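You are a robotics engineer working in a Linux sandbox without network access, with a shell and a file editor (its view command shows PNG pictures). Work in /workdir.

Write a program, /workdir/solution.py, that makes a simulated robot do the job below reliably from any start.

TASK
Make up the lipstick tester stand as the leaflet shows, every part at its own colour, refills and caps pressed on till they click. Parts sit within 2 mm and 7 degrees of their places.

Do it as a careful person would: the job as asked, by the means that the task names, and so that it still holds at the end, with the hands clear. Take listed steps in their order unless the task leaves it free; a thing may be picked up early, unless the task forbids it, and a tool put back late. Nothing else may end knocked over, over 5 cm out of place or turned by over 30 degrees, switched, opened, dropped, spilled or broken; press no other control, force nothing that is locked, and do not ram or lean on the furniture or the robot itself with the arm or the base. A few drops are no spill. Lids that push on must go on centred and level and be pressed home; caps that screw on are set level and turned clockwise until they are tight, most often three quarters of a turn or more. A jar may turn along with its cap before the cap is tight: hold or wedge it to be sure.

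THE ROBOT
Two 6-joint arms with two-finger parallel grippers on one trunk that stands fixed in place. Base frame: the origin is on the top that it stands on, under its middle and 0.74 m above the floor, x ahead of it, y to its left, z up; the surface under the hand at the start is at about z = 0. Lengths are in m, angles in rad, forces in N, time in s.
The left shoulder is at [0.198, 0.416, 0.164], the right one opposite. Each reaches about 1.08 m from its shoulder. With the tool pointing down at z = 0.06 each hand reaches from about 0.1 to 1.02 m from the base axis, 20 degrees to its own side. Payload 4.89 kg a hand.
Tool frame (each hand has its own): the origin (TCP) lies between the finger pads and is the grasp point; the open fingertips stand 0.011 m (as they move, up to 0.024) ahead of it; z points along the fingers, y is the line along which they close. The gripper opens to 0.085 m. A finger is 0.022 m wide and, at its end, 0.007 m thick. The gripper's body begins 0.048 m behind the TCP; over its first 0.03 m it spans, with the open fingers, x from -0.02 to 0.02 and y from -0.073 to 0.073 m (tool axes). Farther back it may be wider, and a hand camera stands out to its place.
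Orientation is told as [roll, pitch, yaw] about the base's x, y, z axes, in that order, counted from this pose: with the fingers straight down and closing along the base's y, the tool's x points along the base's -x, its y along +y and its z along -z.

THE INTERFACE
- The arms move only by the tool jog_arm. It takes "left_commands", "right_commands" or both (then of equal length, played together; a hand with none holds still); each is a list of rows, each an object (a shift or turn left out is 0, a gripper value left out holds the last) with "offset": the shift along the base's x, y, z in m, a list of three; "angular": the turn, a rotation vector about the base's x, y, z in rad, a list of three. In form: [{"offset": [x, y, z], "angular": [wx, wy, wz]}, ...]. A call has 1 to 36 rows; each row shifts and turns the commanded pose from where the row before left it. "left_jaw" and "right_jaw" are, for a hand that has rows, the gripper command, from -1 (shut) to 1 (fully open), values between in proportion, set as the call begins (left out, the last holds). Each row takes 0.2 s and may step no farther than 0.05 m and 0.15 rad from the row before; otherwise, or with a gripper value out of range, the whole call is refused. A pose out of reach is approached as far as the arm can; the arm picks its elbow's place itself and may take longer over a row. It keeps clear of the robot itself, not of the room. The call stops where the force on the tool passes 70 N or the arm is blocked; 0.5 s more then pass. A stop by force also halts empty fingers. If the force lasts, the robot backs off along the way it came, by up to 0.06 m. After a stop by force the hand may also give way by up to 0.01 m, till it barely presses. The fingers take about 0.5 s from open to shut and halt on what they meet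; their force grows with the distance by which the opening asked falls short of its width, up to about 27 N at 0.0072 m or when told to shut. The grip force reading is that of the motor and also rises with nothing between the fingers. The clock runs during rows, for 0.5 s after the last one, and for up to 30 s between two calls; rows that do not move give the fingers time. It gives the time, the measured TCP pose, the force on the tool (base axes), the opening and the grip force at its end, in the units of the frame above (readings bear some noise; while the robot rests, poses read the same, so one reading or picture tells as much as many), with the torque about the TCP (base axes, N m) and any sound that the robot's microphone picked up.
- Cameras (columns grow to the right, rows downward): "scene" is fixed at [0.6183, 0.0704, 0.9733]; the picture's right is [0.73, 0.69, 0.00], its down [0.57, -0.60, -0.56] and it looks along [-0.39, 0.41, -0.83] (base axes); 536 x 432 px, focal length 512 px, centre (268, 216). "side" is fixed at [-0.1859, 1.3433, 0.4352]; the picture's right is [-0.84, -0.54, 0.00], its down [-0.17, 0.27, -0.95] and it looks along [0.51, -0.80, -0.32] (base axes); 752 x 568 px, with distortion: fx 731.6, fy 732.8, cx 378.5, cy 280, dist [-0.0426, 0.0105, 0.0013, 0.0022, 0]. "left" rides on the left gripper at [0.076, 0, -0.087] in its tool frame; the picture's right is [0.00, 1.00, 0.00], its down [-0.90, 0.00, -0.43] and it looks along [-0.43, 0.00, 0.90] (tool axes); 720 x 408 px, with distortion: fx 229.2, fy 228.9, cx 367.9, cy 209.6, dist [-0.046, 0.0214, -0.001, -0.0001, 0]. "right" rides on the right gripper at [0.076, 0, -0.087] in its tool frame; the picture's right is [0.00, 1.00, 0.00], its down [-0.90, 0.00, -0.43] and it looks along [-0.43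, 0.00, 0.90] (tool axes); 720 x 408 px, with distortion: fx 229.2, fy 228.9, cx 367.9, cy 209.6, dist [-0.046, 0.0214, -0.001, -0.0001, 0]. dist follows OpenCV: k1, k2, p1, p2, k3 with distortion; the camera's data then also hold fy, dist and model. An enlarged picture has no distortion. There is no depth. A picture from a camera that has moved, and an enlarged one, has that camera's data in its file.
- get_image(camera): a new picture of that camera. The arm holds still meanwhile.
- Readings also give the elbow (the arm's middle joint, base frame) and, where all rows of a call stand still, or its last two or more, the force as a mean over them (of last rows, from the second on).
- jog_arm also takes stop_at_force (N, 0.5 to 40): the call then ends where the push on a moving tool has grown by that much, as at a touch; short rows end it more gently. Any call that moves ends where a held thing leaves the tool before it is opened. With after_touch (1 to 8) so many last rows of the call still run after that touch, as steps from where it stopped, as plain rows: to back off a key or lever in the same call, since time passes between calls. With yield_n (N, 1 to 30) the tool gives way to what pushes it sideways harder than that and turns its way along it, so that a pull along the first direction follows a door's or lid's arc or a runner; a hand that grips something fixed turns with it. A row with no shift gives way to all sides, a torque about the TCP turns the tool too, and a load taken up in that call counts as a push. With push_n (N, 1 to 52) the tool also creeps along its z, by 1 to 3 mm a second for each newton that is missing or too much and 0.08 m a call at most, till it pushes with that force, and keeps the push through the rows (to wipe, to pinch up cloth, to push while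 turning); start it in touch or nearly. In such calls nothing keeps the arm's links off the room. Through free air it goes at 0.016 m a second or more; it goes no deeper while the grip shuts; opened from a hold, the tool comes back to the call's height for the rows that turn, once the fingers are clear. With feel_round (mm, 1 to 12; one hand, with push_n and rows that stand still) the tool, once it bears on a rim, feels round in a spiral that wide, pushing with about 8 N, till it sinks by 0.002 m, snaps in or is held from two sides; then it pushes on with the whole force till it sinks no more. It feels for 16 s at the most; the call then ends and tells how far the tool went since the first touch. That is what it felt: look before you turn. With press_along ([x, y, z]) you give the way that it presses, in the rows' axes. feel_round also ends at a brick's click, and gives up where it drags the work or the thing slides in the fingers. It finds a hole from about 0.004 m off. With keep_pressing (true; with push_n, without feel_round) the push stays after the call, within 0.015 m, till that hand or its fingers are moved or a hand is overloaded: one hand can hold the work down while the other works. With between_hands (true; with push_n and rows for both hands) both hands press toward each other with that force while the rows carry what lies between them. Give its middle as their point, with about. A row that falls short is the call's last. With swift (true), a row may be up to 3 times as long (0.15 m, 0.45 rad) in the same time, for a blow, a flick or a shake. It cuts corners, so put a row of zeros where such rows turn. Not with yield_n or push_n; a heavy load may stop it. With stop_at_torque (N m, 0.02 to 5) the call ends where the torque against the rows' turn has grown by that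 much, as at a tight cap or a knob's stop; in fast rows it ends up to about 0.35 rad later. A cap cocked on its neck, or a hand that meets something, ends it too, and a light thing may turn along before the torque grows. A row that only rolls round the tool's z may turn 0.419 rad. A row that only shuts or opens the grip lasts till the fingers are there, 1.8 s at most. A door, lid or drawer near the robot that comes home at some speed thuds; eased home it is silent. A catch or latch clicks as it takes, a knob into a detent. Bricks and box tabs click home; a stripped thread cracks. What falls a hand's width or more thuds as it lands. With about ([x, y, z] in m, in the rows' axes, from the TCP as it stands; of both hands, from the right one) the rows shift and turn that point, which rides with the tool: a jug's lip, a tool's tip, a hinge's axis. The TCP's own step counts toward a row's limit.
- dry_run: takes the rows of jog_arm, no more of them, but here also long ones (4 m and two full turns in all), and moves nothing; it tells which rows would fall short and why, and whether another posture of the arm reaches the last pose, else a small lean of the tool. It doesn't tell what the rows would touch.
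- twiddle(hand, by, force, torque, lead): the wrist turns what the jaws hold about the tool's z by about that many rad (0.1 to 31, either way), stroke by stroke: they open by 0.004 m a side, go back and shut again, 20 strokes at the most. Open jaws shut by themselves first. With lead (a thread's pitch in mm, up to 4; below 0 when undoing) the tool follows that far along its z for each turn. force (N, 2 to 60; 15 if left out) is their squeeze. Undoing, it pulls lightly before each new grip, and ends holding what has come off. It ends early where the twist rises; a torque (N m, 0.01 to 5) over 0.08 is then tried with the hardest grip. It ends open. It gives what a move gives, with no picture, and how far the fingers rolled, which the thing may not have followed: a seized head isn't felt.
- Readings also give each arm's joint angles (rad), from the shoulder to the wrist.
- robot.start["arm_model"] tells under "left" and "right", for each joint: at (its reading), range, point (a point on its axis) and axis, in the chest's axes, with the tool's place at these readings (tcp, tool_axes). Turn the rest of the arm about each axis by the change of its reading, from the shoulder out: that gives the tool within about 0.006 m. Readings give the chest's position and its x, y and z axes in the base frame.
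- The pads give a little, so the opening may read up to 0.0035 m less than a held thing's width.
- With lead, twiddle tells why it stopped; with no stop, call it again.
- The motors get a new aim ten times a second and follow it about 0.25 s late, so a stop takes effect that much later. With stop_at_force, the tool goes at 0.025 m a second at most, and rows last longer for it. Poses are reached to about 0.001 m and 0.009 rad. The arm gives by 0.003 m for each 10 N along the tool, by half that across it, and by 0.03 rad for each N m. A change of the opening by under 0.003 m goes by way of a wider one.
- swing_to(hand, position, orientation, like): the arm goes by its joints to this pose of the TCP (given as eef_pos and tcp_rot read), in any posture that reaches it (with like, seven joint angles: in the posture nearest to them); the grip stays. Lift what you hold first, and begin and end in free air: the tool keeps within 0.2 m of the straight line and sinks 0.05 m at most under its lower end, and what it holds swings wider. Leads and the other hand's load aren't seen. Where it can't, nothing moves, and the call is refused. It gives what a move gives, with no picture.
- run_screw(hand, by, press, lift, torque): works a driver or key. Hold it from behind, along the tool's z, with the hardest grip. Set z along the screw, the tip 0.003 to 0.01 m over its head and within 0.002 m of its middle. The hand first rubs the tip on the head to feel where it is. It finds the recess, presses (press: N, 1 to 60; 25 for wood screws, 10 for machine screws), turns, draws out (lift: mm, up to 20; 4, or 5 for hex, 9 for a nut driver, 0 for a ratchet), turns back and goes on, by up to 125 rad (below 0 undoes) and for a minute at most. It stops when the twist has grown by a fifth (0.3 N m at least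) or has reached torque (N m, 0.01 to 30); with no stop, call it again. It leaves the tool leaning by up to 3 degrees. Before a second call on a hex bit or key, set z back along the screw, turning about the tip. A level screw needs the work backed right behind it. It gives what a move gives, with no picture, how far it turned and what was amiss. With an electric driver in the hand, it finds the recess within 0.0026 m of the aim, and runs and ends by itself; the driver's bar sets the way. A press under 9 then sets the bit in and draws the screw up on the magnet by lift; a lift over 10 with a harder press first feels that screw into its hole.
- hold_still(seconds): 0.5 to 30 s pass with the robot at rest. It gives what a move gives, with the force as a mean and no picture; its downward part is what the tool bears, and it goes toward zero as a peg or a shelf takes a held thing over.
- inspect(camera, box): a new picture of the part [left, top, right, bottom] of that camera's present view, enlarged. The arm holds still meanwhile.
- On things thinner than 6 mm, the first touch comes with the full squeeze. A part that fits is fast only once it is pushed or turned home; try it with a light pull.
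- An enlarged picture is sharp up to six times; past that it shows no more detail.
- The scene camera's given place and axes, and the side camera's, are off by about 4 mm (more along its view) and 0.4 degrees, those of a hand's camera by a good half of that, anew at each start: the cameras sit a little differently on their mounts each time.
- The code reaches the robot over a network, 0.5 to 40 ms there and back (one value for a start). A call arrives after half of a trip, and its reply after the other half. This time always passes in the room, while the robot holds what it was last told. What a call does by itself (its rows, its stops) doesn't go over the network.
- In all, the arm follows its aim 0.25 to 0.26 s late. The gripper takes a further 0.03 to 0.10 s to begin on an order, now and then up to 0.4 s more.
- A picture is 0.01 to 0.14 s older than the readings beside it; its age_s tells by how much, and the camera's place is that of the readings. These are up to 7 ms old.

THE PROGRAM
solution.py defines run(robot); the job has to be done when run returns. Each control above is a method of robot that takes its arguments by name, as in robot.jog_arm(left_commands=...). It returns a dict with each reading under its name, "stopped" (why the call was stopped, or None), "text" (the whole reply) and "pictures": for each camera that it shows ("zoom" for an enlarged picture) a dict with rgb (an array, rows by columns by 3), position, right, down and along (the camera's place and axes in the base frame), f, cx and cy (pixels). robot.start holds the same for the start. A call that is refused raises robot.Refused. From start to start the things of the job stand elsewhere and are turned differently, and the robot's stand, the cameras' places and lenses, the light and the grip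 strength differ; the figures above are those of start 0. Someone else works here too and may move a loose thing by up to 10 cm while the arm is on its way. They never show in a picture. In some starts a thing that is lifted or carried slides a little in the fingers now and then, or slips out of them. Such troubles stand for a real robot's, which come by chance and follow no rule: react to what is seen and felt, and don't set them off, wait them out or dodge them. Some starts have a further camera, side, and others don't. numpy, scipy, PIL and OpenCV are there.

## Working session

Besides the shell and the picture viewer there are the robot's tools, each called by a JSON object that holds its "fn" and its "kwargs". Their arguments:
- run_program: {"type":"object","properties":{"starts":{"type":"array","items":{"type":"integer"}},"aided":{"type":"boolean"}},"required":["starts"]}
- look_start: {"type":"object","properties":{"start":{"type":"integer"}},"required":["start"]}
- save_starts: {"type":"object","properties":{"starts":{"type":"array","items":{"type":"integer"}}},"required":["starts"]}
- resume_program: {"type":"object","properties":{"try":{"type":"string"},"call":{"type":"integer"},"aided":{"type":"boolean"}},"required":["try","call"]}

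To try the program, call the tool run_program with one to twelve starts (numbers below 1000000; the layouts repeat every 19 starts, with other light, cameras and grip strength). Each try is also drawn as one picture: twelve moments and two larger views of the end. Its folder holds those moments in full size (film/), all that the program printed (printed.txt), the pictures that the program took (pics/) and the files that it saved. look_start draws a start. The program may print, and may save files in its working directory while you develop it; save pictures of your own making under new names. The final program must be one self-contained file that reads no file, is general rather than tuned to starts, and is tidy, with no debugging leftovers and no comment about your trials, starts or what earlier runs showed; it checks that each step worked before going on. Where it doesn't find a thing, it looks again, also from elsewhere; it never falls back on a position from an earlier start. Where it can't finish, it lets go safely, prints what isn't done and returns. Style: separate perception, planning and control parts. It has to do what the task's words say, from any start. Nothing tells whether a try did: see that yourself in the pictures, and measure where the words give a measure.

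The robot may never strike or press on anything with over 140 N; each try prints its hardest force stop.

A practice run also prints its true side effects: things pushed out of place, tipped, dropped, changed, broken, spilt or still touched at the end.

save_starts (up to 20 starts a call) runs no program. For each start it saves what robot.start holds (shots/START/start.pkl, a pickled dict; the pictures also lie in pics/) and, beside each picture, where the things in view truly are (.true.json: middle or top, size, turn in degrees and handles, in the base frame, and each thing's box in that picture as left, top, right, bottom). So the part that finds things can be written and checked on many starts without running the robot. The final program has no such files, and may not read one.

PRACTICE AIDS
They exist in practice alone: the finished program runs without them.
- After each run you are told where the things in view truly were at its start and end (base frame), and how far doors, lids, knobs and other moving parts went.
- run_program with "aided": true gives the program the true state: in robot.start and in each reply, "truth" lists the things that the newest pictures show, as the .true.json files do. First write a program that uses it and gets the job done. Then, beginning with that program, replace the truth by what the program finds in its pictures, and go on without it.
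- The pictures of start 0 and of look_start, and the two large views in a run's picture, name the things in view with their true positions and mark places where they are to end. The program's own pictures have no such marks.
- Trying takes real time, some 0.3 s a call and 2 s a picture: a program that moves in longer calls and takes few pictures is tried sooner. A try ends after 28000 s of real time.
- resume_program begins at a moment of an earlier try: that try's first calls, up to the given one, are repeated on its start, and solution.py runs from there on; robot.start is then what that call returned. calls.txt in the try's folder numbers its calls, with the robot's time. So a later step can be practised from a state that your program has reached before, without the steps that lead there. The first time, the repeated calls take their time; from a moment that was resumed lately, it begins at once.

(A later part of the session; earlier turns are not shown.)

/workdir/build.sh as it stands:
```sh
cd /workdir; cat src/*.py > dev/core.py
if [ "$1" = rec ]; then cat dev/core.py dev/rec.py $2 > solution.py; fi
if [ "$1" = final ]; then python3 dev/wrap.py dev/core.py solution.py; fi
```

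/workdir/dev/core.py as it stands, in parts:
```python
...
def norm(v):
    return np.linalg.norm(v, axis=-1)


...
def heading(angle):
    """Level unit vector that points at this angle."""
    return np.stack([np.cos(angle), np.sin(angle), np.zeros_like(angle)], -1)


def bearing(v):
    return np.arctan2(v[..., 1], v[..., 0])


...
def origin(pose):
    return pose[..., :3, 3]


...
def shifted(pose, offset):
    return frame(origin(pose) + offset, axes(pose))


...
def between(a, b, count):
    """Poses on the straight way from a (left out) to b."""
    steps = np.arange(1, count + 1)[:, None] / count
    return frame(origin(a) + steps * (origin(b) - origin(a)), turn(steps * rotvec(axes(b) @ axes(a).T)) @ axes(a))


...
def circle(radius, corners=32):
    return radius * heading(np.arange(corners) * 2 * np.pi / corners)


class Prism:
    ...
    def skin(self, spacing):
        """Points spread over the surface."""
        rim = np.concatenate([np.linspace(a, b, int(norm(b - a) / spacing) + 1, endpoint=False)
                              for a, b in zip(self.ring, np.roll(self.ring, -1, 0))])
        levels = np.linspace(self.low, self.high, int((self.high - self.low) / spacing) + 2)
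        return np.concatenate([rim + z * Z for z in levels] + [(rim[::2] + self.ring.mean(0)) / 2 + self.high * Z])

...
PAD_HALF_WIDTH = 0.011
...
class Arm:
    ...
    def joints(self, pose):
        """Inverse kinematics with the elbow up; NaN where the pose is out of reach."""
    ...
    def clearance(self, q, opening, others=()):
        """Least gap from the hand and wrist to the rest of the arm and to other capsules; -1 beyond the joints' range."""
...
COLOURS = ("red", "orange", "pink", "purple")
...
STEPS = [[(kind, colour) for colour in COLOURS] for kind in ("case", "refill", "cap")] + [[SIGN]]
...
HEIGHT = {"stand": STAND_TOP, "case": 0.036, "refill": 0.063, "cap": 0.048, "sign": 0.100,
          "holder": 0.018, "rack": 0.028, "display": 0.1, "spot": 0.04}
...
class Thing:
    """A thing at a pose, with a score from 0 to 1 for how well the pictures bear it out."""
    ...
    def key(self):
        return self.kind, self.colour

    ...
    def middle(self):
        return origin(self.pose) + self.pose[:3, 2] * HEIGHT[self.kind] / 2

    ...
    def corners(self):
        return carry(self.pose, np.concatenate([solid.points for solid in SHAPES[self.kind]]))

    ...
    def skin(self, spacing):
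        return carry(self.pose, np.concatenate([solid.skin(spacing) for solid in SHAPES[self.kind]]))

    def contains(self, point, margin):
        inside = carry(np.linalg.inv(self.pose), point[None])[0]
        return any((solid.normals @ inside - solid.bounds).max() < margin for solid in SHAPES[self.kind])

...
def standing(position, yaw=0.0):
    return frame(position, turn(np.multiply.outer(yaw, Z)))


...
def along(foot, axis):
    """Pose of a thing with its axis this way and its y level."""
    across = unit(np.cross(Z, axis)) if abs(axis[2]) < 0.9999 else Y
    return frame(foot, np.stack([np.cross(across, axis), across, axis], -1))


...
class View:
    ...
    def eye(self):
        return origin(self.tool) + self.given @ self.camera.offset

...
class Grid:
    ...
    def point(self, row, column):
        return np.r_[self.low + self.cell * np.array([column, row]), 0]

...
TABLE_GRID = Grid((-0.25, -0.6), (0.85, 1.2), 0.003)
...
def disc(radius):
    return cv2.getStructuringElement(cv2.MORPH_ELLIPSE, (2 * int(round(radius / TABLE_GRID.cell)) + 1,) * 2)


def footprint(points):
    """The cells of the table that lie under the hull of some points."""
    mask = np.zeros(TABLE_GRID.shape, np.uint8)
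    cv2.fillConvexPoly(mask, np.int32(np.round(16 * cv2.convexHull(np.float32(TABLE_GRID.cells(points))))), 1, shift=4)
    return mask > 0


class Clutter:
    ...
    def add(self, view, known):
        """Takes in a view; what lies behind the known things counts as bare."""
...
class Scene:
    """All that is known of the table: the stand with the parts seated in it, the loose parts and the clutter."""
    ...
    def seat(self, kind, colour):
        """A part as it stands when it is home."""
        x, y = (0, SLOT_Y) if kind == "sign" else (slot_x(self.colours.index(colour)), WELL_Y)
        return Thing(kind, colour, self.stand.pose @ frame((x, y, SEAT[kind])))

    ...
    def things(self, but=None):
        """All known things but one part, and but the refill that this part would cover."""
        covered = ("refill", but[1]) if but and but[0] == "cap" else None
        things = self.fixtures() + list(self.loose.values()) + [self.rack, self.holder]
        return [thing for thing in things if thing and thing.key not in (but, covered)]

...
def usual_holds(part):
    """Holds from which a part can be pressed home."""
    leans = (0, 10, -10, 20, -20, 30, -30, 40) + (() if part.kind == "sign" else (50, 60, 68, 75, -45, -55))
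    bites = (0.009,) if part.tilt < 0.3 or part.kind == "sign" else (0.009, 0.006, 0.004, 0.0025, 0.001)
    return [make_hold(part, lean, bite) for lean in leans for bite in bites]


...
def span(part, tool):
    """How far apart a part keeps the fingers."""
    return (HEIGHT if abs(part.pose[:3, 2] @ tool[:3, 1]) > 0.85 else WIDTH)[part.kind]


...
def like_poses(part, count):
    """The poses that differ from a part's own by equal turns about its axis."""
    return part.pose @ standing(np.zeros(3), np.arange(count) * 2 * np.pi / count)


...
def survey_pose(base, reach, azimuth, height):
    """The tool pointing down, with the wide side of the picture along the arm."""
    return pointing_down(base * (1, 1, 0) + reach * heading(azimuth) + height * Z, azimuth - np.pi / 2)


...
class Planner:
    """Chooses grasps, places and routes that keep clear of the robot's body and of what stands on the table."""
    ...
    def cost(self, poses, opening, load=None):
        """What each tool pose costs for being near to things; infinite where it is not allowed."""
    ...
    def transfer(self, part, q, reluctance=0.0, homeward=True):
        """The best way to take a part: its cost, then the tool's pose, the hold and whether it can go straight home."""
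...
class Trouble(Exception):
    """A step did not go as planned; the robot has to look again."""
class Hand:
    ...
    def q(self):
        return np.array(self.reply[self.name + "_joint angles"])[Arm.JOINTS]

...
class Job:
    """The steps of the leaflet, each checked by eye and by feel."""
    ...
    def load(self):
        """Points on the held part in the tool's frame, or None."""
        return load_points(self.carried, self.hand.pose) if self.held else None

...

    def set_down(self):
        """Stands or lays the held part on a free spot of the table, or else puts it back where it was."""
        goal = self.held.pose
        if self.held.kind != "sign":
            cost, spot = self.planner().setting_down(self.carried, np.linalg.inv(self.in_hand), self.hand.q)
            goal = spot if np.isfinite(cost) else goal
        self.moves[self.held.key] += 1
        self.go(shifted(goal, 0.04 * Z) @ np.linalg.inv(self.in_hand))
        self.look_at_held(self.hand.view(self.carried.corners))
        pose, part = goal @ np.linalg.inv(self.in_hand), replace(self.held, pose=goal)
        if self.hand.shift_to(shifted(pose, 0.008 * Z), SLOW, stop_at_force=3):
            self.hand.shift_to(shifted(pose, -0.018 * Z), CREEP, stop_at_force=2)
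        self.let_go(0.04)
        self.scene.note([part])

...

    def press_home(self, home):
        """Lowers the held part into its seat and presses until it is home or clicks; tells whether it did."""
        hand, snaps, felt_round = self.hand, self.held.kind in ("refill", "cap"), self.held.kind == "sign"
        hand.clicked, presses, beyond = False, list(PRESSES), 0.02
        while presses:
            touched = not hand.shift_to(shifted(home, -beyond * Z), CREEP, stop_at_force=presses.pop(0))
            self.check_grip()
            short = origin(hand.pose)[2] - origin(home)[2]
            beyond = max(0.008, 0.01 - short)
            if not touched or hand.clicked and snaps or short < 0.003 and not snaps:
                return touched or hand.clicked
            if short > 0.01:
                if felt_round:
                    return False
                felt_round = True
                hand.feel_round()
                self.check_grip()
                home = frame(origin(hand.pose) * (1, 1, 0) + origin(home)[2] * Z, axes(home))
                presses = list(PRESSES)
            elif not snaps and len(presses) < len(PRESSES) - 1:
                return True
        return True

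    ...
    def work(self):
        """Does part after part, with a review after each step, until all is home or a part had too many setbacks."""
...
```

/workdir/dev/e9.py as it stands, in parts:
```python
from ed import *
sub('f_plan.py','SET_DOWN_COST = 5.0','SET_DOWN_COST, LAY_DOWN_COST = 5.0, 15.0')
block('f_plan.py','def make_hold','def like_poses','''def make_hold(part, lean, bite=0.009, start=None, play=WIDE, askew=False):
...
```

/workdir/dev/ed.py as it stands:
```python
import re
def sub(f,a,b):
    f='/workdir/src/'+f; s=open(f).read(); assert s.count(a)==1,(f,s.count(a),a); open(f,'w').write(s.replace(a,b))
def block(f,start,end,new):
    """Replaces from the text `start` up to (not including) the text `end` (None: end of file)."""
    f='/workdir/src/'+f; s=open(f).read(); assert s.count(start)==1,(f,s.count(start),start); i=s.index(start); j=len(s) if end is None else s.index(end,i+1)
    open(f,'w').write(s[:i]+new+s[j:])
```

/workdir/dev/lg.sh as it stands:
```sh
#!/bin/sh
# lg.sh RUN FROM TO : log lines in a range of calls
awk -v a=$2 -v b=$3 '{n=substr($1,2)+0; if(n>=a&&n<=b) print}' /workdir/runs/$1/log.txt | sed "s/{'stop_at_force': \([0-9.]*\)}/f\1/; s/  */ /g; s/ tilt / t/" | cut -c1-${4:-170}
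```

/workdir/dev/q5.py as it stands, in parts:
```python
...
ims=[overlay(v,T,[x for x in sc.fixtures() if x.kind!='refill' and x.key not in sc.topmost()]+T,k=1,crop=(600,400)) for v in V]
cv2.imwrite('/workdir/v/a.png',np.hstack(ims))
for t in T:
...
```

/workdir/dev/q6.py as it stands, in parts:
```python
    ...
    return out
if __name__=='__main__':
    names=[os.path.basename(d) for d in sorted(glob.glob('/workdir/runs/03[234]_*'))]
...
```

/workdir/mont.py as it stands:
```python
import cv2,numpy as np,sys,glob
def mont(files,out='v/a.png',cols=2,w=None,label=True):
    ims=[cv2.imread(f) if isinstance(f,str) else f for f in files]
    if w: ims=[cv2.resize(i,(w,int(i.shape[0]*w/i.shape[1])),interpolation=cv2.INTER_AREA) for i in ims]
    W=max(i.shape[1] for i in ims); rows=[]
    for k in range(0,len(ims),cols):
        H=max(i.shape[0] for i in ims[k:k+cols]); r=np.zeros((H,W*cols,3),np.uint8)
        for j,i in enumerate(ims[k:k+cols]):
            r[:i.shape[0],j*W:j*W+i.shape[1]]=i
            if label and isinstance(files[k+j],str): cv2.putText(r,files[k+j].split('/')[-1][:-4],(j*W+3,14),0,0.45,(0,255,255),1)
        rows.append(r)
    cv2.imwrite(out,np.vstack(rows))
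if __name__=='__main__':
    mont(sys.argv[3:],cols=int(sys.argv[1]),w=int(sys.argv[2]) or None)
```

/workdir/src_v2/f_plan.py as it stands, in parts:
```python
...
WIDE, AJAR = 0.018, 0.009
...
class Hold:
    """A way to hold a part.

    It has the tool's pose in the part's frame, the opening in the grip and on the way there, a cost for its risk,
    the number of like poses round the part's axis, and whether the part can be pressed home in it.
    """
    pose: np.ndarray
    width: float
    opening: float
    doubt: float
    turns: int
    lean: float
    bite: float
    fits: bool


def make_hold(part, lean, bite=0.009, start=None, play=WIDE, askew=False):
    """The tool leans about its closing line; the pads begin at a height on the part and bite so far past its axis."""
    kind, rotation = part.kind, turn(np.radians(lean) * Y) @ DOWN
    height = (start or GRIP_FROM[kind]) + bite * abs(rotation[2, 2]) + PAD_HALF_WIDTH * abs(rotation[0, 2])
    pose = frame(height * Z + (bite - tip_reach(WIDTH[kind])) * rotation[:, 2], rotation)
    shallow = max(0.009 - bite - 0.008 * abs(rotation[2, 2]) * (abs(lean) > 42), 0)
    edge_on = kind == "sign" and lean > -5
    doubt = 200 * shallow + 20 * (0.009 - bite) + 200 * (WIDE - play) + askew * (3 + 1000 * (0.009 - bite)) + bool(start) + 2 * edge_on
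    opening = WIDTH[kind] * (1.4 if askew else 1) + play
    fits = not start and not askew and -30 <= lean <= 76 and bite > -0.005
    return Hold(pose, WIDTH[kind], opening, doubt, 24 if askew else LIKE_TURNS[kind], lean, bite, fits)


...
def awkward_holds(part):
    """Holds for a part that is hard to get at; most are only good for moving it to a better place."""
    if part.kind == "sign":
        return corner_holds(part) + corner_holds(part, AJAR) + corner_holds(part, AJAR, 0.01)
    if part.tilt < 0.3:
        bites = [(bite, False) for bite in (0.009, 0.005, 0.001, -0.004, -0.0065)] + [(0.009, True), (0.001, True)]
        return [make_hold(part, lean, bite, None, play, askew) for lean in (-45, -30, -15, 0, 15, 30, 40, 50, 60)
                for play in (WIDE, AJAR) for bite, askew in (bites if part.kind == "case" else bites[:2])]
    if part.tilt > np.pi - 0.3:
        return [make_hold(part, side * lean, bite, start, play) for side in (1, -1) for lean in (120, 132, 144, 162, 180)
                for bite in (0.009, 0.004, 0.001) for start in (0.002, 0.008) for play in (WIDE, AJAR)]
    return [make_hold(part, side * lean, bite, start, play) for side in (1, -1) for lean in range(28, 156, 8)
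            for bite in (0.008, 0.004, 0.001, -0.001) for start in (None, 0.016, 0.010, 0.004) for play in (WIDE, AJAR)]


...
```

```bash
cd /workdir/dev && cat > sim.py <<'EOF'
"""Planner test on made-up layouts with perfect perception: sim.py FROM TO"""
from rl import *
import copy, time, types
from dataclasses import replace
L=pickle.load(open('/workdir/dev/layouts.pkl','rb'))
def make(seed):
    g=np.random.default_rng(seed); k=int(g.choice(list(L)+[1,5,1,5])); sc,arm,others=L[k]; sc=copy.deepcopy(sc)
    off=c.TABLE_GRID.point(sc.edge_row,0)[1]-0.98; b=arm.base
    keep={key:p for key,p in sc.loose.items() if key==c.SIGN or (key[0]=='refill' and p.middle[2]>0.036 and p.tilt<0.2 and sc.rack.contains(c.origin(p.pose),0.0))}
    sc.loose=keep
    d=lambda A,B:np.linalg.norm(A[:,None,:2]-B[None,:,:2],axis=2).min()
    fixed=np.concatenate([sc.rack.skin(0.01),sc.holder.skin(0.01)])
    free=lambda P,m:not (cv2.dilate(sc.clutter,c.disc(m))[c.footprint(P)]>0).any() and sc.table[c.footprint(P)].mean()>0.5
    while True:
        st=c.Thing('stand','',c.standing((g.uniform(.12,.33),g.uniform(.50,.71)+off,0),g.uniform(-np.pi,np.pi)),1.0); S=st.skin(0.008)
        if d(S,b[None])>0.115 and d(S,fixed)>0.03: break
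    sc.stand=st
    for kind,(x0,x1,y0,y1) in (('cap',(.2,.5,.6,.935)),('case',(.04,.53,.45,.935)),('refill',(.04,.38,.17,.56))):
        for col in c.COLOURS:
            if (kind,col) in sc.loose: continue
            for _ in range(9999):
                p=np.array([g.uniform(x0,x1),g.uniform(y0,y1)+off,0]); yaw=g.uniform(-np.pi,np.pi)
                t=c.Thing(kind,col,c.standing(p,yaw),0.9); lying=kind=='refill' and g.random()<0.12
                if lying:
                    ax=np.sin(c.FLAT_REFILL)*c.heading(yaw)+np.cos(c.FLAT_REFILL)*c.Z; t=replace(t,pose=c.along(p-0.03*ax,ax)); t=replace(t,pose=c.shifted(t.pose,-t.corners[:,2].min()*c.Z))
                P=np.array([*t.ends,t.middle])
                if d(P,b[None])<0.102 or d(P,b[None]*(1,-1,1))<0.102 or d(P,np.zeros((1,3)))<0.1 or st.contains(p,0.038) or d(P,S)<0.038 or d(P,fixed)<0.028 or sc.rack.contains(p,0.02) or not free(t.corners,0.02): continue
                if all(d(P,np.array([*o.ends,o.middle]))>0.042 for o in sc.loose.values() if o.kind!='sign'): break
            sc.loose[t.key]=t
    return k,sc,arm,others
class H:
    def __init__(s,arm,job): s.arm,s.job,s.opening,s.clicked,s.balked=arm,job,0.085,False,False; s.aim=c.survey_pose(arm.base,0.4,0.3,0.3); s.worst=1
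    pose=property(lambda s:s.aim); q=property(lambda s:s.arm.joints(s.aim))
    def check(s,P):
        g=s.arm.clearance(np.nan_to_num(s.arm.joints(P),nan=9.),s.opening,s.job.others).min()
        if g<-0.002: s.job.log.append('SELF %.3f %s'%(g,sys._getframe(2).f_code.co_name))
    def travel(s,legs): s.check(np.concatenate(legs)); s.aim=legs[-1][-1]; return True
    def shift_to(s,goal,step,**o):
        f=sys._getframe(1).f_code.co_name
        if f=='press_home': goal=c.shifted(goal,0.02*c.Z); s.clicked=True
        if f=='set_down' and step==c.CREEP: goal=c.shifted(goal,0.018*c.Z)
        s.check(c.between(s.aim,goal,4)); s.aim=goal; return f!='press_home'
    def set_opening(s,o): s.opening=o or s.job.closing
    def view(s,p=None): return types.SimpleNamespace(tool=s.aim)
c.see_loose=lambda part,*a:part; c.see_gripped=lambda part,v:part; c.see_held=lambda part,v:part; c.by_its_end=lambda p,v:p
c.see_stand=lambda v,sc,h=None:replace(sc.stand); c.see_seated=lambda key,v,sc:replace(sc.seat(*key),score=0.9); c.fit_edges=lambda t,*a,**k:t
c.locate_stand=lambda v,sc:sc.stand if v else None; c.Scene.carve=lambda s,v:None
class J(c.Job):
    def __init__(s,sc,arm,others):
        s.hand=H(arm,s); s.faults=(c.Trouble,); s.scene,s.others,s.held,s.in_hand=sc,others,None,None; s.log=[]; s.costs=[]
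        s.lost,s.setbacks,s.doubts,s.moves=set(),c.Counter(),c.Counter(),c.Counter()
    def park_idle_arm(s): pass
    def first_survey(s): pass
    def search(s,key): s.lost.discard(key)
    def grip(s,part,pose):
        s.closing=c.span(part,pose); c.Job.grip(s,part,pose)
    def set_down(s): s.log.append('down %s'%'-'.join(s.held.key)); c.Job.set_down(s)
    def bring_home(s,key):
        try: c.Job.bring_home(s,key)
        except c.Trouble as t: s.log.append('%s: %s'%('-'.join(key),t)); raise
    def review(s):
        try: return c.Job.review(s)
        except (c.Trouble,RecursionError) as t: s.log.append('review: %s'%t); raise c.Trouble()
if __name__=='__main__':
    for seed in range(int(sys.argv[1]),int(sys.argv[2])):
        t=time.time(); k,sc,arm,others=make(seed); j=J(sc,arm,others); j.work()
        print(seed,'L%d'%k,'OK' if len(sc.seated)==13 else 'FAIL %d'%len(sc.seated),'%.0fs'%(time.time()-t),dict(c.Counter(j.log)) or '',flush=True)
EOF
export OMP_NUM_THREADS=1; (timeout 550 python3 sim.py 0 30 > s0.txt 2>&1 & timeout 550 python3 sim.py 30 60 > s1.txt 2>&1; wait); cat s0.txt s1.txt | cut -c1-220
```

```text
Traceback (most recent call last):
  File "/workdir/dev/sim.py", line 66, in <module>
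    t=time.time(); k,sc,arm,others=make(seed); j=J(sc,arm,others); j.work()
                                                                   ~~~~~~^^
  File "/workdir/dev/core.py", line 2602, in work
    self.bring_home(key)
    ~~~~~~~~~~~~~~~^^^^^
  File "/workdir/dev/sim.py", line 59, in bring_home
    try: c.Job.bring_home(s,key)
         ~~~~~~~~~~~~~~~~^^^^^^^
  File "/workdir/dev/core.py", line 2558, in bring_home
    direct = self.take(key)
  File "/workdir/dev/core.py", line 2522, in take
    part, pose, direct = self.approach(key, homeward)
                         ~~~~~~~~~~~~~^^^^^^^^^^^^^^^
  File "/workdir/dev/core.py", line 2379, in approach
    self.finds_at(key, seen)
    ~~~~~~~~~~~~~^^^^^^^^^^^
  File "/workdir/dev/core.py", line 2246, in finds_at
    return key != SIGN and self.finds(key, views, 0.3)
                           ~~~~~~~~~~^^^^^^^^^^^^^^^^^
  File "/workdir/dev/core.py", line 2230, in finds
    found = [part for part in find_parts(views, self.scene)
                              ~~~~~~~~~~^^^^^^^^^^^^^^^^^^^
  File "/workdir/dev/core.py", line 1090, in find_parts
    for part in candidates(views, scene.fixtures(), scene.supports())]
                ~~~~~~~~~~^^^^^^^^^^^^^^^^^^^^^^^^^^^^^^^^^^^^^^^^^^^
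  File "/workdir/dev/core.py", line 1060, in candidates
    for point, near in spare_spots(views, colour, fixtures):
                       ~~~~~~~~~~~^^^^^^^^^^^^^^^^^^^^^^^^^
  File "/workdir/dev/core.py", line 1049, in spare_spots
    for point, seen_in in colour_spots(views, colour):
                          ~~~~~~~~~~~~^^^^^^^^^^^^^^^
  File "/workdir/dev/core.py", line 653, in colour_spots
    owner = np.concatenate([np.full(len(v.patches(colour)), k) for k, v in enumerate(views)])
                                        ^^^^^^^^^
AttributeError: 'types.SimpleNamespace' object has no attribute 'patches'
Traceback (most recent call last):
  File "/workdir/dev/sim.py", line 66, in <module>
    t=time.time(); k,sc,arm,others=make(seed); j=J(sc,arm,others); j.work()
                                                                   ~~~~~~^^
  File "/workdir/dev/core.py", line 2602, in work
    self.bring_home(key)
    ~~~~~~~~~~~~~~~^^^^^
  File "/workdir/dev/sim.py", line 59, in bring_home
    try: c.Job.bring_home(s,key)
         ~~~~~~~~~~~~~~~~^^^^^^^
  File "/workdir/dev/core.py", line 2558, in bring_home
    direct = self.take(key)
  File "/workdir/dev/core.py", line 2522, in take
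    part, pose, direct = self.approach(key, homeward)
                         ~~~~~~~~~~~~~^^^^^^^^^^^^^^^
  File "/workdir/dev/core.py", line 2379, in approach
    self.finds_at(key, seen)
    ~~~~~~~~~~~~~^^^^^^^^^^^
  File "/workdir/dev/core.py", line 2246, in finds_at
    return key != SIGN and self.finds(key, views, 0.3)
                           ~~~~~~~~~~^^^^^^^^^^^^^^^^^
  File "/workdir/dev/core.py", line 2230, in finds
    found = [part for part in find_parts(views, self.scene)
                              ~~~~~~~~~~^^^^^^^^^^^^^^^^^^^
  File "/workdir/dev/core.py", line 1090, in find_parts
    for part in candidates(views, scene.fixtures(), scene.supports())]
                ~~~~~~~~~~^^^^^^^^^^^^^^^^^^^^^^^^^^^^^^^^^^^^^^^^^^^
  File "/workdir/dev/core.py", line 1060, in candidates
    for point, near in spare_spots(views, colour, fixtures):
                       ~~~~~~~~~~~^^^^^^^^^^^^^^^^^^^^^^^^^
  File "/workdir/dev/core.py", line 1049, in spare_spots
    for point, seen_in in colour_spots(views, colour):
                          ~~~~~~~~~~~~^^^^^^^^^^^^^^^
  File "/workdir/dev/core.py", line 653, in colour_spots
    owner = np.concatenate([np.full(len(v.patches(colour)), k) for k, v in enumerate(views)])
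                                        ^^^^^^^^^
AttributeError: 'types.SimpleNamespace' object has no attribute 'patches'
```

```bash
cd /workdir/dev && sed -i 's/c.see_loose=lambda part,\*a:part;/c.see_loose=lambda part,*a:replace(part,score=0.9);/' sim.py && export OMP_NUM_THREADS=1; (timeout 550 python3 sim.py 0 30 > s0.txt 2>&1 & timeout 550 python3 sim.py 30 60 > s1.txt 2>&1; wait); cat s0.txt s1.txt | cut -c1-220 | grep -v "OK [0-9]*s $" | head -50; cat s0.txt s1.txt | grep -c OK
```

```text
1 L4 OK 9s {'down refill-red': 1}
2 L1 OK 13s {'down refill-orange': 1}
5 L9 OK 12s {'down refill-orange': 1}
14 L16 OK 11s {'down case-orange': 1}
18 L5 OK 13s {'down refill-purple': 1, 'down refill-red': 1}
22 L11 OK 7s {'down case-red': 1}
23 L12 OK 12s {'down refill-purple': 1}
29 L1 OK 13s {'down refill-orange': 1}
48 L15 OK 12s {'down refill-purple': 1}
49 L12 OK 10s {'down refill-pink': 1}
51 L2 FAIL 7 14s {'down refill-orange': 1, 'refill-purple: there is no way to take the part': 9}
59
```

```bash
cd /workdir/dev && export OMP_NUM_THREADS=1; (timeout 570 python3 sim.py 60 130 > s0.txt 2>&1 & timeout 570 python3 sim.py 130 200 > s1.txt 2>&1; wait); cat s0.txt s1.txt | cut -c1-220 | grep -v "OK [0-9]*s $" | grep -v "OK [0-9]*s {'down [a-z-]*': 1}$" | head -50; cat s0.txt s1.txt | grep -c OK; cat s0.txt s1.txt | wc -l; grep -n "def draw_map" -A14 lib.py
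```

```text
72 L1 FAIL 3 37s {'down case-purple': 18}
130 L10 FAIL 7 10s {'refill-orange: there is no way to take the part': 9}
142 L12 FAIL 7 12s {'refill-purple: there is no way to take the part': 9}
156 L5 FAIL 3 31s {'down case-purple': 18}
164 L6 OK 11s {'down case-orange': 1, 'down refill-pink': 1}
135
139
32:def draw_map(H,table,truth=None,things=()):
33-    import core as c
34-    im=cv2.applyColorMap(np.uint8(np.clip(H/0.13,0,1)*255),cv2.COLORMAP_JET); im[H==0]=(0,0,0); im[(H==0)&table]=(70,70,70)
35-    for n,t in (truth or {}).items():
36-        P=c.carry(c.standing(t['centre'],np.radians(t['yaw'])),c.square(t['size'][0]/2,t['size'][1]/2)); cv2.polylines(im,[np.int32(c.TABLE_GRID.cells(P))],True,(255,255,255),1)
37-    return cv2.rotate(im,cv2.ROTATE_90_COUNTERCLOCKWISE)[:,::-1]
38-import core as _c
39-_c.Thing.name = property(lambda self: f"{self.colour} {self.kind}".strip())
```

```bash
cd /workdir/dev && cat > simdraw.py <<'EOF'
from sim import *
ims=[]
for seed in map(int,sys.argv[1].split(',')):
    k,sc,arm,others=make(seed)
    if len(sys.argv)>2:
        for step in c.STEPS[:int(sys.argv[2])]:
            for key in step: sc.seated.add(key); del sc.loose[key]
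    S=900; im=np.full((420,420,3),40,np.uint8); b=arm.base
    px=lambda P:np.int32(np.stack([210-S*(P[...,1]-b[1]),330-S*(P[...,0]-b[0])],-1))
    cv2.circle(im,(210,330),int(0.092*S),(120,120,120),-1)
    col={'red':(0,0,255),'orange':(0,140,255),'pink':(200,150,255),'purple':(200,0,160),'':(255,255,255)}
    for t in sc.things():
        cv2.polylines(im,[cv2.convexHull(px(t.corners))],True,col[t.colour],2 if t.kind in('case','stand') else 1)
    for cl in sc.colours: cv2.circle(im,tuple(px(sc.seat('case',cl).middle).tolist()),4,col[cl],-1)
    cv2.putText(im,str(seed),(5,20),0,0.6,(255,255,255),1); ims.append(im)
    print(seed,[(t.key,round(np.linalg.norm((t.middle-b)[:2]),3),round(np.degrees(t.tilt))) for t in sc.loose.values() if np.linalg.norm((t.middle-b)[:2])<0.15], np.round([np.linalg.norm((sc.seat('case',cl).middle-b)[:2]) for cl in sc.colours],3))
while len(ims)%3: ims.append(0*ims[0])
cv2.imwrite('/workdir/v/a.png',np.vstack([np.hstack(ims[i:i+3]) for i in range(0,len(ims),3)]))
EOF
OMP_NUM_THREADS=1 python3 simdraw.py 51,72,130,142,156
```

```text
51 [(('refill', 'purple'), np.float64(0.103), 0)] [0.183 0.22  0.26  0.301]
72 [] [0.317 0.337 0.361 0.39 ]
130 [(('case', 'red'), np.float64(0.114), 0), (('refill', 'orange'), np.float64(0.102), 0)] [0.344 0.305 0.268 0.235]
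142 [(('case', 'purple'), np.float64(0.144), 0), (('refill', 'purple'), np.float64(0.113), 97)] [0.259 0.245 0.24  0.243]
156 [(('case', 'orange'), np.float64(0.147), 0)] [0.363 0.371 0.386 0.404]
```

View /workdir/v/a.png

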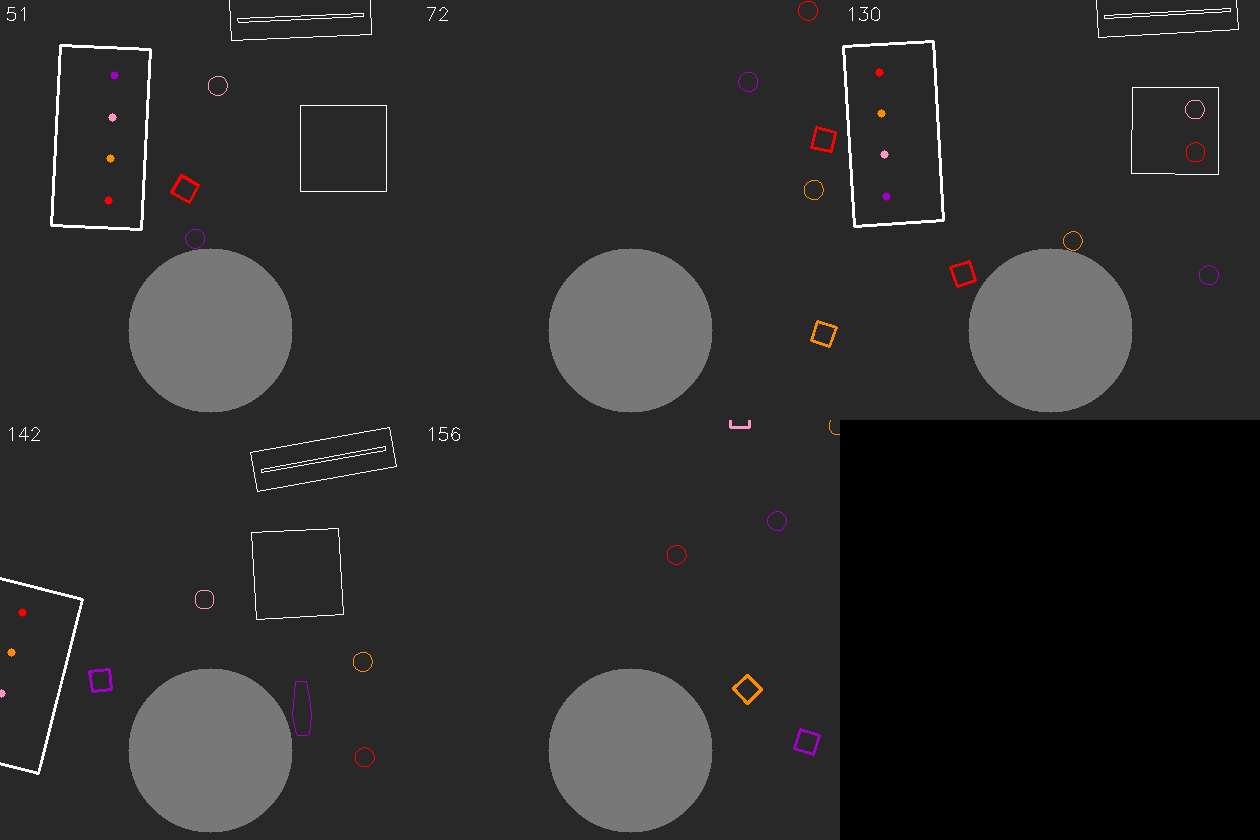

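```bash
cd /workdir/dev && cat > w6.py <<'EOF'
from sim import *
np.set_printoptions(precision=3,suppress=True,linewidth=200)
for seed in (72,156):
    k,sc,arm,others=make(seed); key=('case','purple'); seat=sc.seat(*key)
    print(seed,sc.stand.middle,np.degrees(c.bearing(sc.stand.pose[:3,0])),seat.middle)
    P=c.Planner(arm,others,sc,key)
    best=[]
    for h in c.usual_holds(replace(seat,pose=np.eye(4))):
        T=c.like_poses(seat,4)@h.pose; T=np.stack([c.shifted(T,z*c.Z) for z in (0,.03,.06,.1)],1); q=np.nan_to_num(arm.joints(T),nan=9.)
        g=arm.clearance(q,0.031,others).min(1); i=g.argmax()
        best.append((round(g[i],3),h.lean,P.cost(T[i],0.031),[round(arm.clearance(q[i],0.031,[o]).min(),3) for o in others[:4]]))
    for b in sorted(best,key=lambda b:-b[0])[:3]: print('  ',b)
    print('  clutter near',sc.clutter[c.footprint(seat.middle+c.circle(0.06))].max())
EOF
OMP_NUM_THREADS=1 python3 w6.py
```

```text
72 [0.121 0.067 0.013] -138.87520394568588 [0.062 0.03  0.03 ]
   (np.float64(-0.008), 30, array([inf, inf, inf, inf]), [np.float64(-0.008), np.float64(0.029), np.float64(0.057), np.float64(0.057)])
   (np.float64(-0.008), -30, array([inf, inf, inf, inf]), [np.float64(-0.008), np.float64(0.05), np.float64(0.057), np.float64(0.057)])
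   (np.float64(-0.009), -20, array([inf, inf, inf, inf]), [np.float64(-0.009), np.float64(0.038), np.float64(0.076), np.float64(0.076)])
  clutter near 0.2053738
156 [0.121 0.035 0.013] -153.61017263195097 [0.054 0.016 0.03 ]
   (np.float64(-0.019), 30, array([inf, inf, inf, inf]), [np.float64(-0.019), np.float64(0.018), np.float64(0.097), np.float64(0.097)])
   (np.float64(-0.019), -30, array([inf, inf, inf, inf]), [np.float64(-0.019), np.float64(0.043), np.float64(0.097), np.float64(0.097)])
   (np.float64(-0.02), -20, array([inf, inf, inf, inf]), [np.float64(-0.02), np.float64(0.028), np.float64(0.106), np.float64(0.106)])
  clutter near 0.2206258
```

```bash
cd /workdir/dev && sed -i 's/if d(S,b\[None\])>0.115 and/if d(S,b[None])>0.115 and d(S,np.zeros((1,3)))>0.1 and/' sim.py && cat > w7.py <<'EOF'
from sim import *
sc,arm,others=L[16]; sc=copy.deepcopy(sc); sc.loose={}; sc.rack=None; b=arm.base*(1,1,0)
q=arm.joints(c.survey_pose(arm.base,0.4,0.3,0.3)); B=(-100,-70,-35,0,35,70,100)
def lying(kind,p,yaw):
    tl=c.FLAT_REFILL if kind=='refill' else np.pi/2
    ax=np.sin(tl)*c.heading(yaw)+np.cos(tl)*c.Z; t=c.Thing(kind,'red',c.along(p-c.HEIGHT[kind]/2*ax,ax),0.9); return replace(t,pose=c.shifted(t.pose,-t.corners[:,2].min()*c.Z))
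for what in sys.argv[1].split(','):
    kind,*rel=what.split(':'); print(what)
    for r in map(float,sys.argv[2].split(',')):
        row=[]
        for a in np.radians(B):
            p=b+r*c.heading(a); t=lying(kind,p,a+np.radians(float(rel[0]))) if rel else c.Thing(kind,'red',c.standing(p,a+0.3),0.9)
            sc.loose={t.key:t}; cost,plan=c.Planner(arm,others,sc,t.key).transfer(t,q)
            row.append('%4.0f/%4d/%+.0f%s'%(cost,plan[1].lean,1e3*plan[1].bite,'d' if plan[2] else ' ') if plan else '      -      ')
        print(' ',r,' '.join(row),flush=True)
EOF
export OMP_NUM_THREADS=1; (python3 w7.py case,refill,cap 0.096,0.102,0.108,0.114 > s0.txt & python3 w7.py refill:90,refill:-90,refill:45,refill:135,refill:0,refill:180 0.105,0.115,0.125,0.135 > s1.txt; wait); cat s0.txt s1.txt; sed -n 1,60p ../src/e_map.py | grep -n -i "base" 
```

```text
case
  0.096       -             -             -             -             -             -             -      
  0.102    9/  50/-4d    9/  50/-4d    9/  50/-4d    9/  50/-4d    9/  50/-4d    9/  50/-4d    9/  50/-4d
  0.108    5/  50/+1d    5/  50/+1d    5/  50/+1d    5/  50/+1d    5/  50/+1d    5/  50/+1d    5/  50/+1d
  0.114    4/  40/+9d    4/  40/+9d    4/  40/+9d    4/  40/+9d    4/  40/+9d    4/  40/+9d    4/  40/+9d
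refill
  0.096       -             -             -             -             -             -             -      
  0.102       -             -             -             -             -             -             -      
  0.108    7/  40/+9d    7/  40/+9d    7/  40/+9d    7/  40/+9d    7/  40/+9d    7/  40/+9d    7/  40/+9d
  0.114    4/  40/+9d    4/  40/+9d    4/  40/+9d    4/  40/+9d    3/  40/+9d    3/  40/+9d    4/  40/+9d
cap
  0.096       -             -             -             -             -             -             -      
  0.102       -             -             -             -             -             -             -      
  0.108    7/  40/+9d    7/  40/+9d    7/  40/+9d    7/  40/+9d    7/  40/+9d    7/  40/+9d    7/  40/+9d
  0.114    4/  40/+9d    4/  40/+9d    4/  40/+9d    4/  40/+9d    3/  40/+9d    3/  40/+9d    4/  40/+9d
refill:90
  0.105       -             -             -             -             -             -             -      
  0.115   30/ 100/-1    30/ 100/-1    30/ 100/-1    30/ 100/-1    30/ 100/-1    30/ 100/-1    30/ 100/-1 
  0.125   29/ 100/-1    28/ 100/-1    28/ 100/-1    28/ 100/-1    28/ 100/-1    28/ 100/-1    28/ 100/-1 
  0.135   28/ 148/-1    27/ 100/-1    27/ 100/-1    27/ 100/-1    27/ 100/-1    27/ 100/-1    27/ 100/-1 
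refill:-90
  0.105       -             -             -             -             -             -             -      
  0.115   31/-100/-1    31/-100/-1    30/-100/-1    30/-100/-1    30/-100/-1    30/-100/-1    30/-100/-1 
  0.125   17/ -60/+1    16/ -60/+1    16/ -60/+1    16/ -60/+1    16/ -60/+1    16/ -60/+1    16/ -60/+1 
  0.135   16/ -60/+1    15/ -60/+1    15/ -60/+1    15/ -60/+1    15/ -60/+1    15/ -60/+1    15/ -60/+1 
refill:45
  0.105   21/  60/+1    16/ -60/+1    20/  60/+1    20/  60/+1    21/  60/+1    20/  60/+1    20/  60/+1 
  0.115   11/ -44/-1    20/ -44/-1    11/ -44/-1    11/ -44/-1    11/ -44/-1    11/ -44/-1    11/ -44/-1 
  0.125    7/  60/+1d    8/  60/+1d    7/  60/+1d    7/  60/+1d    7/  60/+1d    7/  60/+1d    7/  60/+1d
  0.135    9/ -44/-1    12/  68/-1     9/ -44/-1     9/ -44/-1     9/ -44/-1     9/ -44/-1     9/ -44/-1 
refill:135
  0.105   27/ 140/+1    28/ 124/-1    26/ 140/+1    26/ 140/+1    26/ 140/+1    26/ 140/+1    26/ 140/+1 
  0.115   26/ 140/+1    27/ 124/-1    25/ 140/+1    25/ 140/+1    25/ 140/+1    25/ 140/+1    25/ 140/+1 
  0.125   26/ 140/+1    27/ 124/-1    25/ 124/-1    25/ 140/+1    25/ 140/+1    25/ 140/+1    25/ 140/+1 
  0.135   25/ 148/-1    26/ 132/+1    25/ 140/-1    24/ 140/-1    24/ 140/-1    24/ 140/-1    24/ 140/-1 
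refill:0
  0.105    7/  60/+1d    7/  60/+1d    7/  60/+1d    7/  60/+1d    7/  60/+1d    7/  60/+1d    7/  60/+1d
  0.115    6/  60/+1d    5/  60/+1d    5/  60/+1d    5/  60/+1d    5/  60/+1d    5/  60/+1d    5/  60/+1d
  0.125    6/  68/+2d    5/  60/+1d    5/  60/+1d    5/  60/+1d    5/  60/+1d    5/  60/+1d    5/  60/+1d
  0.135    6/  68/+2d    5/  60/+1d    5/  60/+1d    5/  60/+1d    5/  60/+1d    5/  60/+1d    5/  60/+1d
refill:180
  0.105   28/-124/+4    26/ 140/+1    25/ 140/+1    25/ 140/+1    25/ 140/+1    25/ 140/+1    25/ 140/+1 
  0.115   26/ 132/+1    26/ 124/+4    25/ 140/-1    25/ 140/-1    25/ 140/-1    25/ 140/-1    25/ 140/-1 
  0.125   25/ 132/+1    25/ 132/+1    24/ 132/+1    24/ 132/+1    24/ 132/+1    24/ 132/+1    24/ 132/+1 
  0.135   25/ 124/+4    25/ 132/+1    24/ 132/+1    24/ 132/+1    24/ 132/+1    24/ 132/+1    24/ 132/+1 
25:    def __init__(self, bases):
26:        self.bases = bases
48:        free, ahead = self.bare > np.clip(0.3 * self.sight, 0.6, 2.6), int(TABLE_GRID.cells(self.bases[0])[0])
55:        for base in self.bases:
56:            blocked &= ~footprint(base + circle(0.11))
```

```bash
cd /workdir/dev && cat > p1.py <<'EOF'
from ed import *
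sub('f_plan.py','''for bite, askew in (bites if part.kind == "case" else bites[:2])]''','''for bite, askew in bites if part.kind == "case" or not askew]''')
sub('f_plan.py','''-30 <= lean <= 76 and bite > -0.005''','''-30 <= lean <= 76 and bite > (-0.005 if kind == "case" else 0)''')
EOF
python3 p1.py; cd ..; sh build.sh; cd dev; export OMP_NUM_THREADS=1; (python3 w7.py refill 0.096,0.098,0.100,0.102,0.105,0.108 > s0.txt & python3 w7.py cap,case 0.098,0.100,0.102,0.105 > s1.txt; wait); cat s0.txt s1.txt | cut -c1-80
```

```text
refill
  0.096   19/  40/-6    18/  60/-6    18/  60/-6    18/  60/-6    18/  60/-6    
  0.098   15/  40/-6    14/  60/-6    14/  60/-6    14/  60/-6    14/  60/-6    
  0.1   12/  40/-6    12/  50/-6    12/  50/-6    12/  50/-6    12/  50/-6    12
  0.102   11/  40/+1d   10/  40/+1d   10/  40/+1d   10/  40/+1d   10/  40/+1d   
  0.105    6/  40/+1d    5/  50/+1d    5/  50/+1d    5/  50/+1d    5/  50/+1d   
  0.108    7/  40/+9d    7/  40/+9d    7/  40/+9d    7/  40/+9d    7/  40/+9d   
cap
  0.098   15/  40/-6    14/  60/-6    14/  60/-6    14/  60/-6    14/  60/-6    
  0.1   12/  40/-6    12/  50/-6    12/  50/-6    12/  50/-6    12/  50/-6    12
  0.102   10/  40/+1d   10/  40/+1d   10/  40/+1d   10/  40/+1d   10/  40/+1d   
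  0.105    6/  40/+1d    5/  50/+1d    5/  50/+1d    5/  50/+1d    5/  50/+1d   
case
  0.098   19/  50/-6    19/  50/-6    19/  60/-6    19/  60/-6    19/  60/-6    
  0.1   13/  50/-4d   13/  50/-4d   13/  50/-4d   13/  50/-4d   13/  50/-4d   13
  0.102    9/  50/-4d    9/  50/-4d    9/  50/-4d    9/  50/-4d    9/  50/-4d   
  0.105    6/  50/-4d    6/  50/-4d    6/  50/-4d    6/  50/-4d    6/  50/-4d   
```

```bash
cd /workdir/dev && cat > p1.py <<'EOF'
from ed import *
block('f_plan.py','''        bites = [(bite, False) for bite in (0.009''','''    if part.tilt > np.pi - 0.3:
        return [make_hold(part, side * lean''','''        ways = list(itertools.product((-45, -30, -15, 0, 15, 30, 40, 50, 60), (WIDE, AJAR)))
        holds = [make_hold(part, lean, bite, None, play) for lean, play in ways for bite in (0.009, 0.005, 0.001, -0.004, -0.0065)]
        if part.kind == "case":
            return holds + [make_hold(part, lean, bite, None, play, True) for lean, play in ways for bite in (0.009, 0.001)]
        return [hold for hold in holds if hold.overlap > 0.0035]
''')
sub('f_plan.py','''    bite: float
    fits: bool

''','''    bite: float
    fits: bool

    @property
    def overlap(self):
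        """How far the pads' farthest corner reaches past the part's axis."""
        lean = np.radians(self.lean)
        return PAD_HALF_WIDTH * abs(np.cos(lean)) + self.bite * abs(np.sin(lean))

''')
EOF
python3 p1.py; cd ..; sh build.sh; cd dev; export OMP_NUM_THREADS=1; python3 w7.py refill 0.096,0.098,0.100,0.102 | cut -c1-80; cat > shallow.py <<'EOF'

# ---- practice only: first take of each upright refill and cap with a shallow hold
_wth, _done = ways_to_hold, set()
def ways_to_hold(part):
    if part.kind in ('refill', 'cap') and part.tilt < 0.1 and origin(part.pose)[2] < 0.002 and part.key not in _done:
        lean, bite = [(40, -0.0065), (50, -0.004), (30, -0.0065), (50, 0.001)][COLOURS.index(part.colour)]
        yield part, [h for h in awkward_holds(part) if h.lean == lean and h.bite == bite]
        if _done.__contains__((part.key, 'x')): yield from _wth(part)
    else:
        yield from _wth(part)
_grip0, _room0 = Job.grip, Job.make_room
def _grip1(self, part, pose):
    _done.add(part.key); _grip0(self, part, pose)
def _room1(self, key):
    if key in _done: return _room0(self, key)
    _done.add(key); self.lost.discard(key)
Job.grip, Job.make_room = _grip1, _room1
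EOF
cd ..; sh build.sh rec dev/shallow.py
```

```text
refill
  0.096   19/  40/-6    19/  40/-6    19/  40/-6    19/  40/-6    19/  40/-6    
  0.098   15/  40/-6    15/  40/-6    15/  40/-6    15/  40/-6    15/  40/-6    
  0.1   12/  40/-6    12/  40/-6    12/  40/-6    12/  40/-6    12/  40/-6    12
  0.102   11/  40/+1d   10/  40/+1d   10/  40/+1d   10/  40/+1d   10/  40/+1d   
```

{"fn": "run_program", "kwargs": {"starts": [239,242], "aided": true}}

```text
start 239: the program ran to its end; ended at 794 s after 461 calls; force stops 0; side effects: none; picture: runs/041_start239/film.png
truly, at the start (base frame, m): black tester stand middle [0.254, 0.664, 0.013], turned 109.0 degrees; red lipstick case middle [0.393, 0.678, 0.018], turned -98.0 degrees; orange lipstick case middle [0.135, 0.574, 0.018], turned -136.0 degrees; pink lipstick case middle [0.449, 0.701, 0.018], turned 105.0 degrees; purple lipstick case middle [0.302, 0.492, 0.018], turned -44.0 degrees; cream header sign middle [0.462, 0.314, 0.055], turned -87.0 degrees; red lipstick refill middle [0.171, 0.239, 0.031], turned -154.0 degrees; red-topped cap middle [0.5, 0.873, 0.024], turned 125.0 degrees; orange lipstick refill middle [0.376, 0.52, 0.031], turned 57.0 degrees; orange-topped cap middle [0.328, 0.826, 0.024], turned -25.0 degrees; pink lipstick refill middle [0.301, 0.204, 0.031], turned 38.0 degrees; pink-topped cap middle [0.257, 0.856, 0.024], turned -74.0 degrees; purple lipstick refill middle [0.284, 0.344, 0.039], turned -90.0 degrees; purple-topped cap middle [0.373, 0.806, 0.024], turned -162.0 degrees; spray pump middle [0.355, 0.13, 0.057], turned -90.0 degrees; leaflet middle [0.639, 0.025, 0.133], turned -90.0 degrees
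truly, at the end (base frame, m): black tester stand middle [0.254, 0.664, 0.013], turned 109.0 degrees; red lipstick case middle [0.288, 0.603, 0.03], turned -71.0 degrees; orange lipstick case middle [0.273, 0.647, 0.03], turned -71.0 degrees; pink lipstick case middle [0.259, 0.69, 0.03], turned -161.0 degrees; purple lipstick case middle [0.244, 0.734, 0.03], turned -71.0 degrees; cream header sign middle [0.221, 0.652, 0.062], turned -71.0 degrees; red lipstick refill middle [0.288, 0.603, 0.059], turned -89.0 degrees; red-topped cap middle [0.288, 0.603, 0.074], turned -70.0 degrees; orange lipstick refill middle [0.273, 0.647, 0.059], turned 121.0 degrees; orange-topped cap middle [0.273, 0.647, 0.074], turned -156.0 degrees; pink lipstick refill middle [0.259, 0.69, 0.059], turned 73.0 degrees; pink-topped cap middle [0.259, 0.69, 0.074], turned 35.0 degrees; purple lipstick refill middle [0.244, 0.734, 0.059], turned -26.0 degrees; purple-topped cap middle [0.244, 0.734, 0.074], turned -158.0 degrees; leaflet middle [0.617, 0.617, 0.133], turned -90.0 degrees; refill holder middle [0.26, 0.32, 0.014], turned -90.0 degrees
#382 650s feel_round 
The tester stand is made up.
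#461 794s end cpu 63 rss 235

start 242: the program ran to its end; ended at 814 s after 482 calls; force stops 0; side effects: none; picture: runs/041_start242/film.png
truly, at the start (base frame, m): black tester stand middle [0.291, 0.635, 0.013], turned -100.0 degrees; red lipstick case middle [0.506, 0.904, 0.018], turned 122.0 degrees; orange lipstick case middle [0.262, 0.492, 0.018], turned 99.0 degrees; pink lipstick case middle [0.18, 0.627, 0.018], turned -75.0 degrees; purple lipstick case middle [0.392, 0.57, 0.018], turned 47.0 degrees; cream header sign middle [0.375, 0.385, 0.055], turned -103.0 degrees; red lipstick refill middle [0.1, 0.298, 0.031], turned -107.0 degrees; red-topped cap middle [0.356, 0.929, 0.024], turned -132.0 degrees; orange lipstick refill middle [0.177, 0.405, 0.031], turned 82.0 degrees; orange-topped cap middle [0.216, 0.815, 0.024], turned -111.0 degrees; pink lipstick refill middle [0.238, 0.235, 0.031], turned 78.0 degrees; pink-topped cap middle [0.312, 0.813, 0.024], turned -115.0 degrees; purple lipstick refill middle [0.221, 0.441, 0.031], turned -78.0 degrees; purple-topped cap middle [0.401, 0.758, 0.024], turned -2.0 degrees; spray pump middle [0.355, 0.13, 0.057], turned -90.0 degrees; pump holder middle [0.355, 0.13, 0.041], turned -90.0 degrees
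truly, at the end (base frame, m): black tester stand middle [0.291, 0.635, 0.013], turned -100.0 degrees; red lipstick case middle [0.291, 0.706, 0.03], turned 170.0 degrees; orange lipstick case middle [0.284, 0.661, 0.03], turned 170.0 degrees; pink lipstick case middle [0.276, 0.615, 0.03], turned -100.0 degrees; purple lipstick case middle [0.268, 0.57, 0.03], turned -100.0 degrees; cream header sign middle [0.327, 0.629, 0.062], turned -100.0 degrees; red lipstick refill middle [0.291, 0.706, 0.059], turned -60.0 degrees; red-topped cap middle [0.291, 0.706, 0.074], turned -37.0 degrees; orange lipstick refill middle [0.284, 0.661, 0.059], turned 132.0 degrees; orange-topped cap middle [0.284, 0.661, 0.074], turned -60.0 degrees; pink lipstick refill middle [0.276, 0.615, 0.059], turned -142.0 degrees; pink-topped cap middle [0.276, 0.615, 0.074], turned -153.0 degrees; purple lipstick refill middle [0.268, 0.57, 0.059], turned -118.0 degrees; purple-topped cap middle [0.268, 0.57, 0.074], turned -100.0 degrees; leaflet middle [0.586, 0.523, 0.133], turned -74.0 degrees; slotted sign holder middle [0.375, 0.385, 0.009], turned -103.0 degrees
#333 570s feel_round 
The tester stand is made up.
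#482 814s end cpu 57 rss 235
```

```bash
cd /workdir && for s in 239 242; do sh dev/lg.sh 041_start$s 0 1000 100 | grep -E "transfer|set_down" | grep -v "c[0-9]\.[0-9] lean [0-9-]* doubt 0.0" | awk '{printf "%s|", substr($0,index($0,$3))}' | cut -c1-900; echo; done; cd dev; export OMP_NUM_THREADS=1; (timeout 560 python3 sim.py 200 270 > s0.txt 2>&1 & timeout 560 python3 sim.py 270 340 > s1.txt 2>&1; wait); cat s0.txt s1.txt | cut -c1-220 | grep -v "OK [0-9]*s $" | grep -v "OK [0-9]*s {'down [a-z-]*': 1}$" | head -50; cat s0.txt s1.txt | grep -c OK; cat s0.txt s1.txt | wc -l
```

```text
transfer c11.9 lean 40 doubt 3.4 direct False|set_down |transfer c9.3 lean 50 doubt 1.8 direct False|set_down |transfer c10.6 lean 30 doubt 3.4 direct False|set_down |transfer c10.5 lean 40 doubt 3.4 direct False|set_down |transfer c9.6 lean 50 doubt 1.8 direct False|set_down |transfer c10.0 lean 30 doubt 3.4 direct False|set_down |transfer c3.0 lean 50 doubt 0.7 direct True|

transfer c3.1 lean 50 doubt 0.7 direct True|transfer c11.8 lean 30 doubt 3.4 direct False|set_down |transfer c10.3 lean 50 doubt 1.8 direct False|set_down |transfer c10.2 lean 40 doubt 3.4 direct False|set_down |transfer c3.3 lean 50 doubt 0.7 direct True|transfer c9.7 lean 30 doubt 3.4 direct False|set_down |transfer c9.2 lean 50 doubt 1.8 direct False|set_down |transfer c10.1 lean 40 doubt 3.4 direct False|set_down |

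208 L5 OK 10s {'down refill-orange': 1, 'down refill-purple': 1}
212 L12 FAIL 7 12s {'refill-purple: there is no way to take the part': 9}
218 L7 FAIL 7 17s {'refill-orange: there is no way to take the part': 9, 'down refill-pink': 1}
223 L1 FAIL 7 8s {'refill-red: there is no free way': 5, 'down refill-red': 10, 'SELF -0.017 let_go': 5, 'SELF -0.012 try_to_go': 4}
252 L1 OK 12s {'down refill-red': 1, 'down refill-orange': 1}
270 L7 FAIL 7 12s {'refill-purple: there is no way to take the part': 9}
296 L14 FAIL 12 40s {'sign-: there is no way to take the sign': 9}
122
127
```

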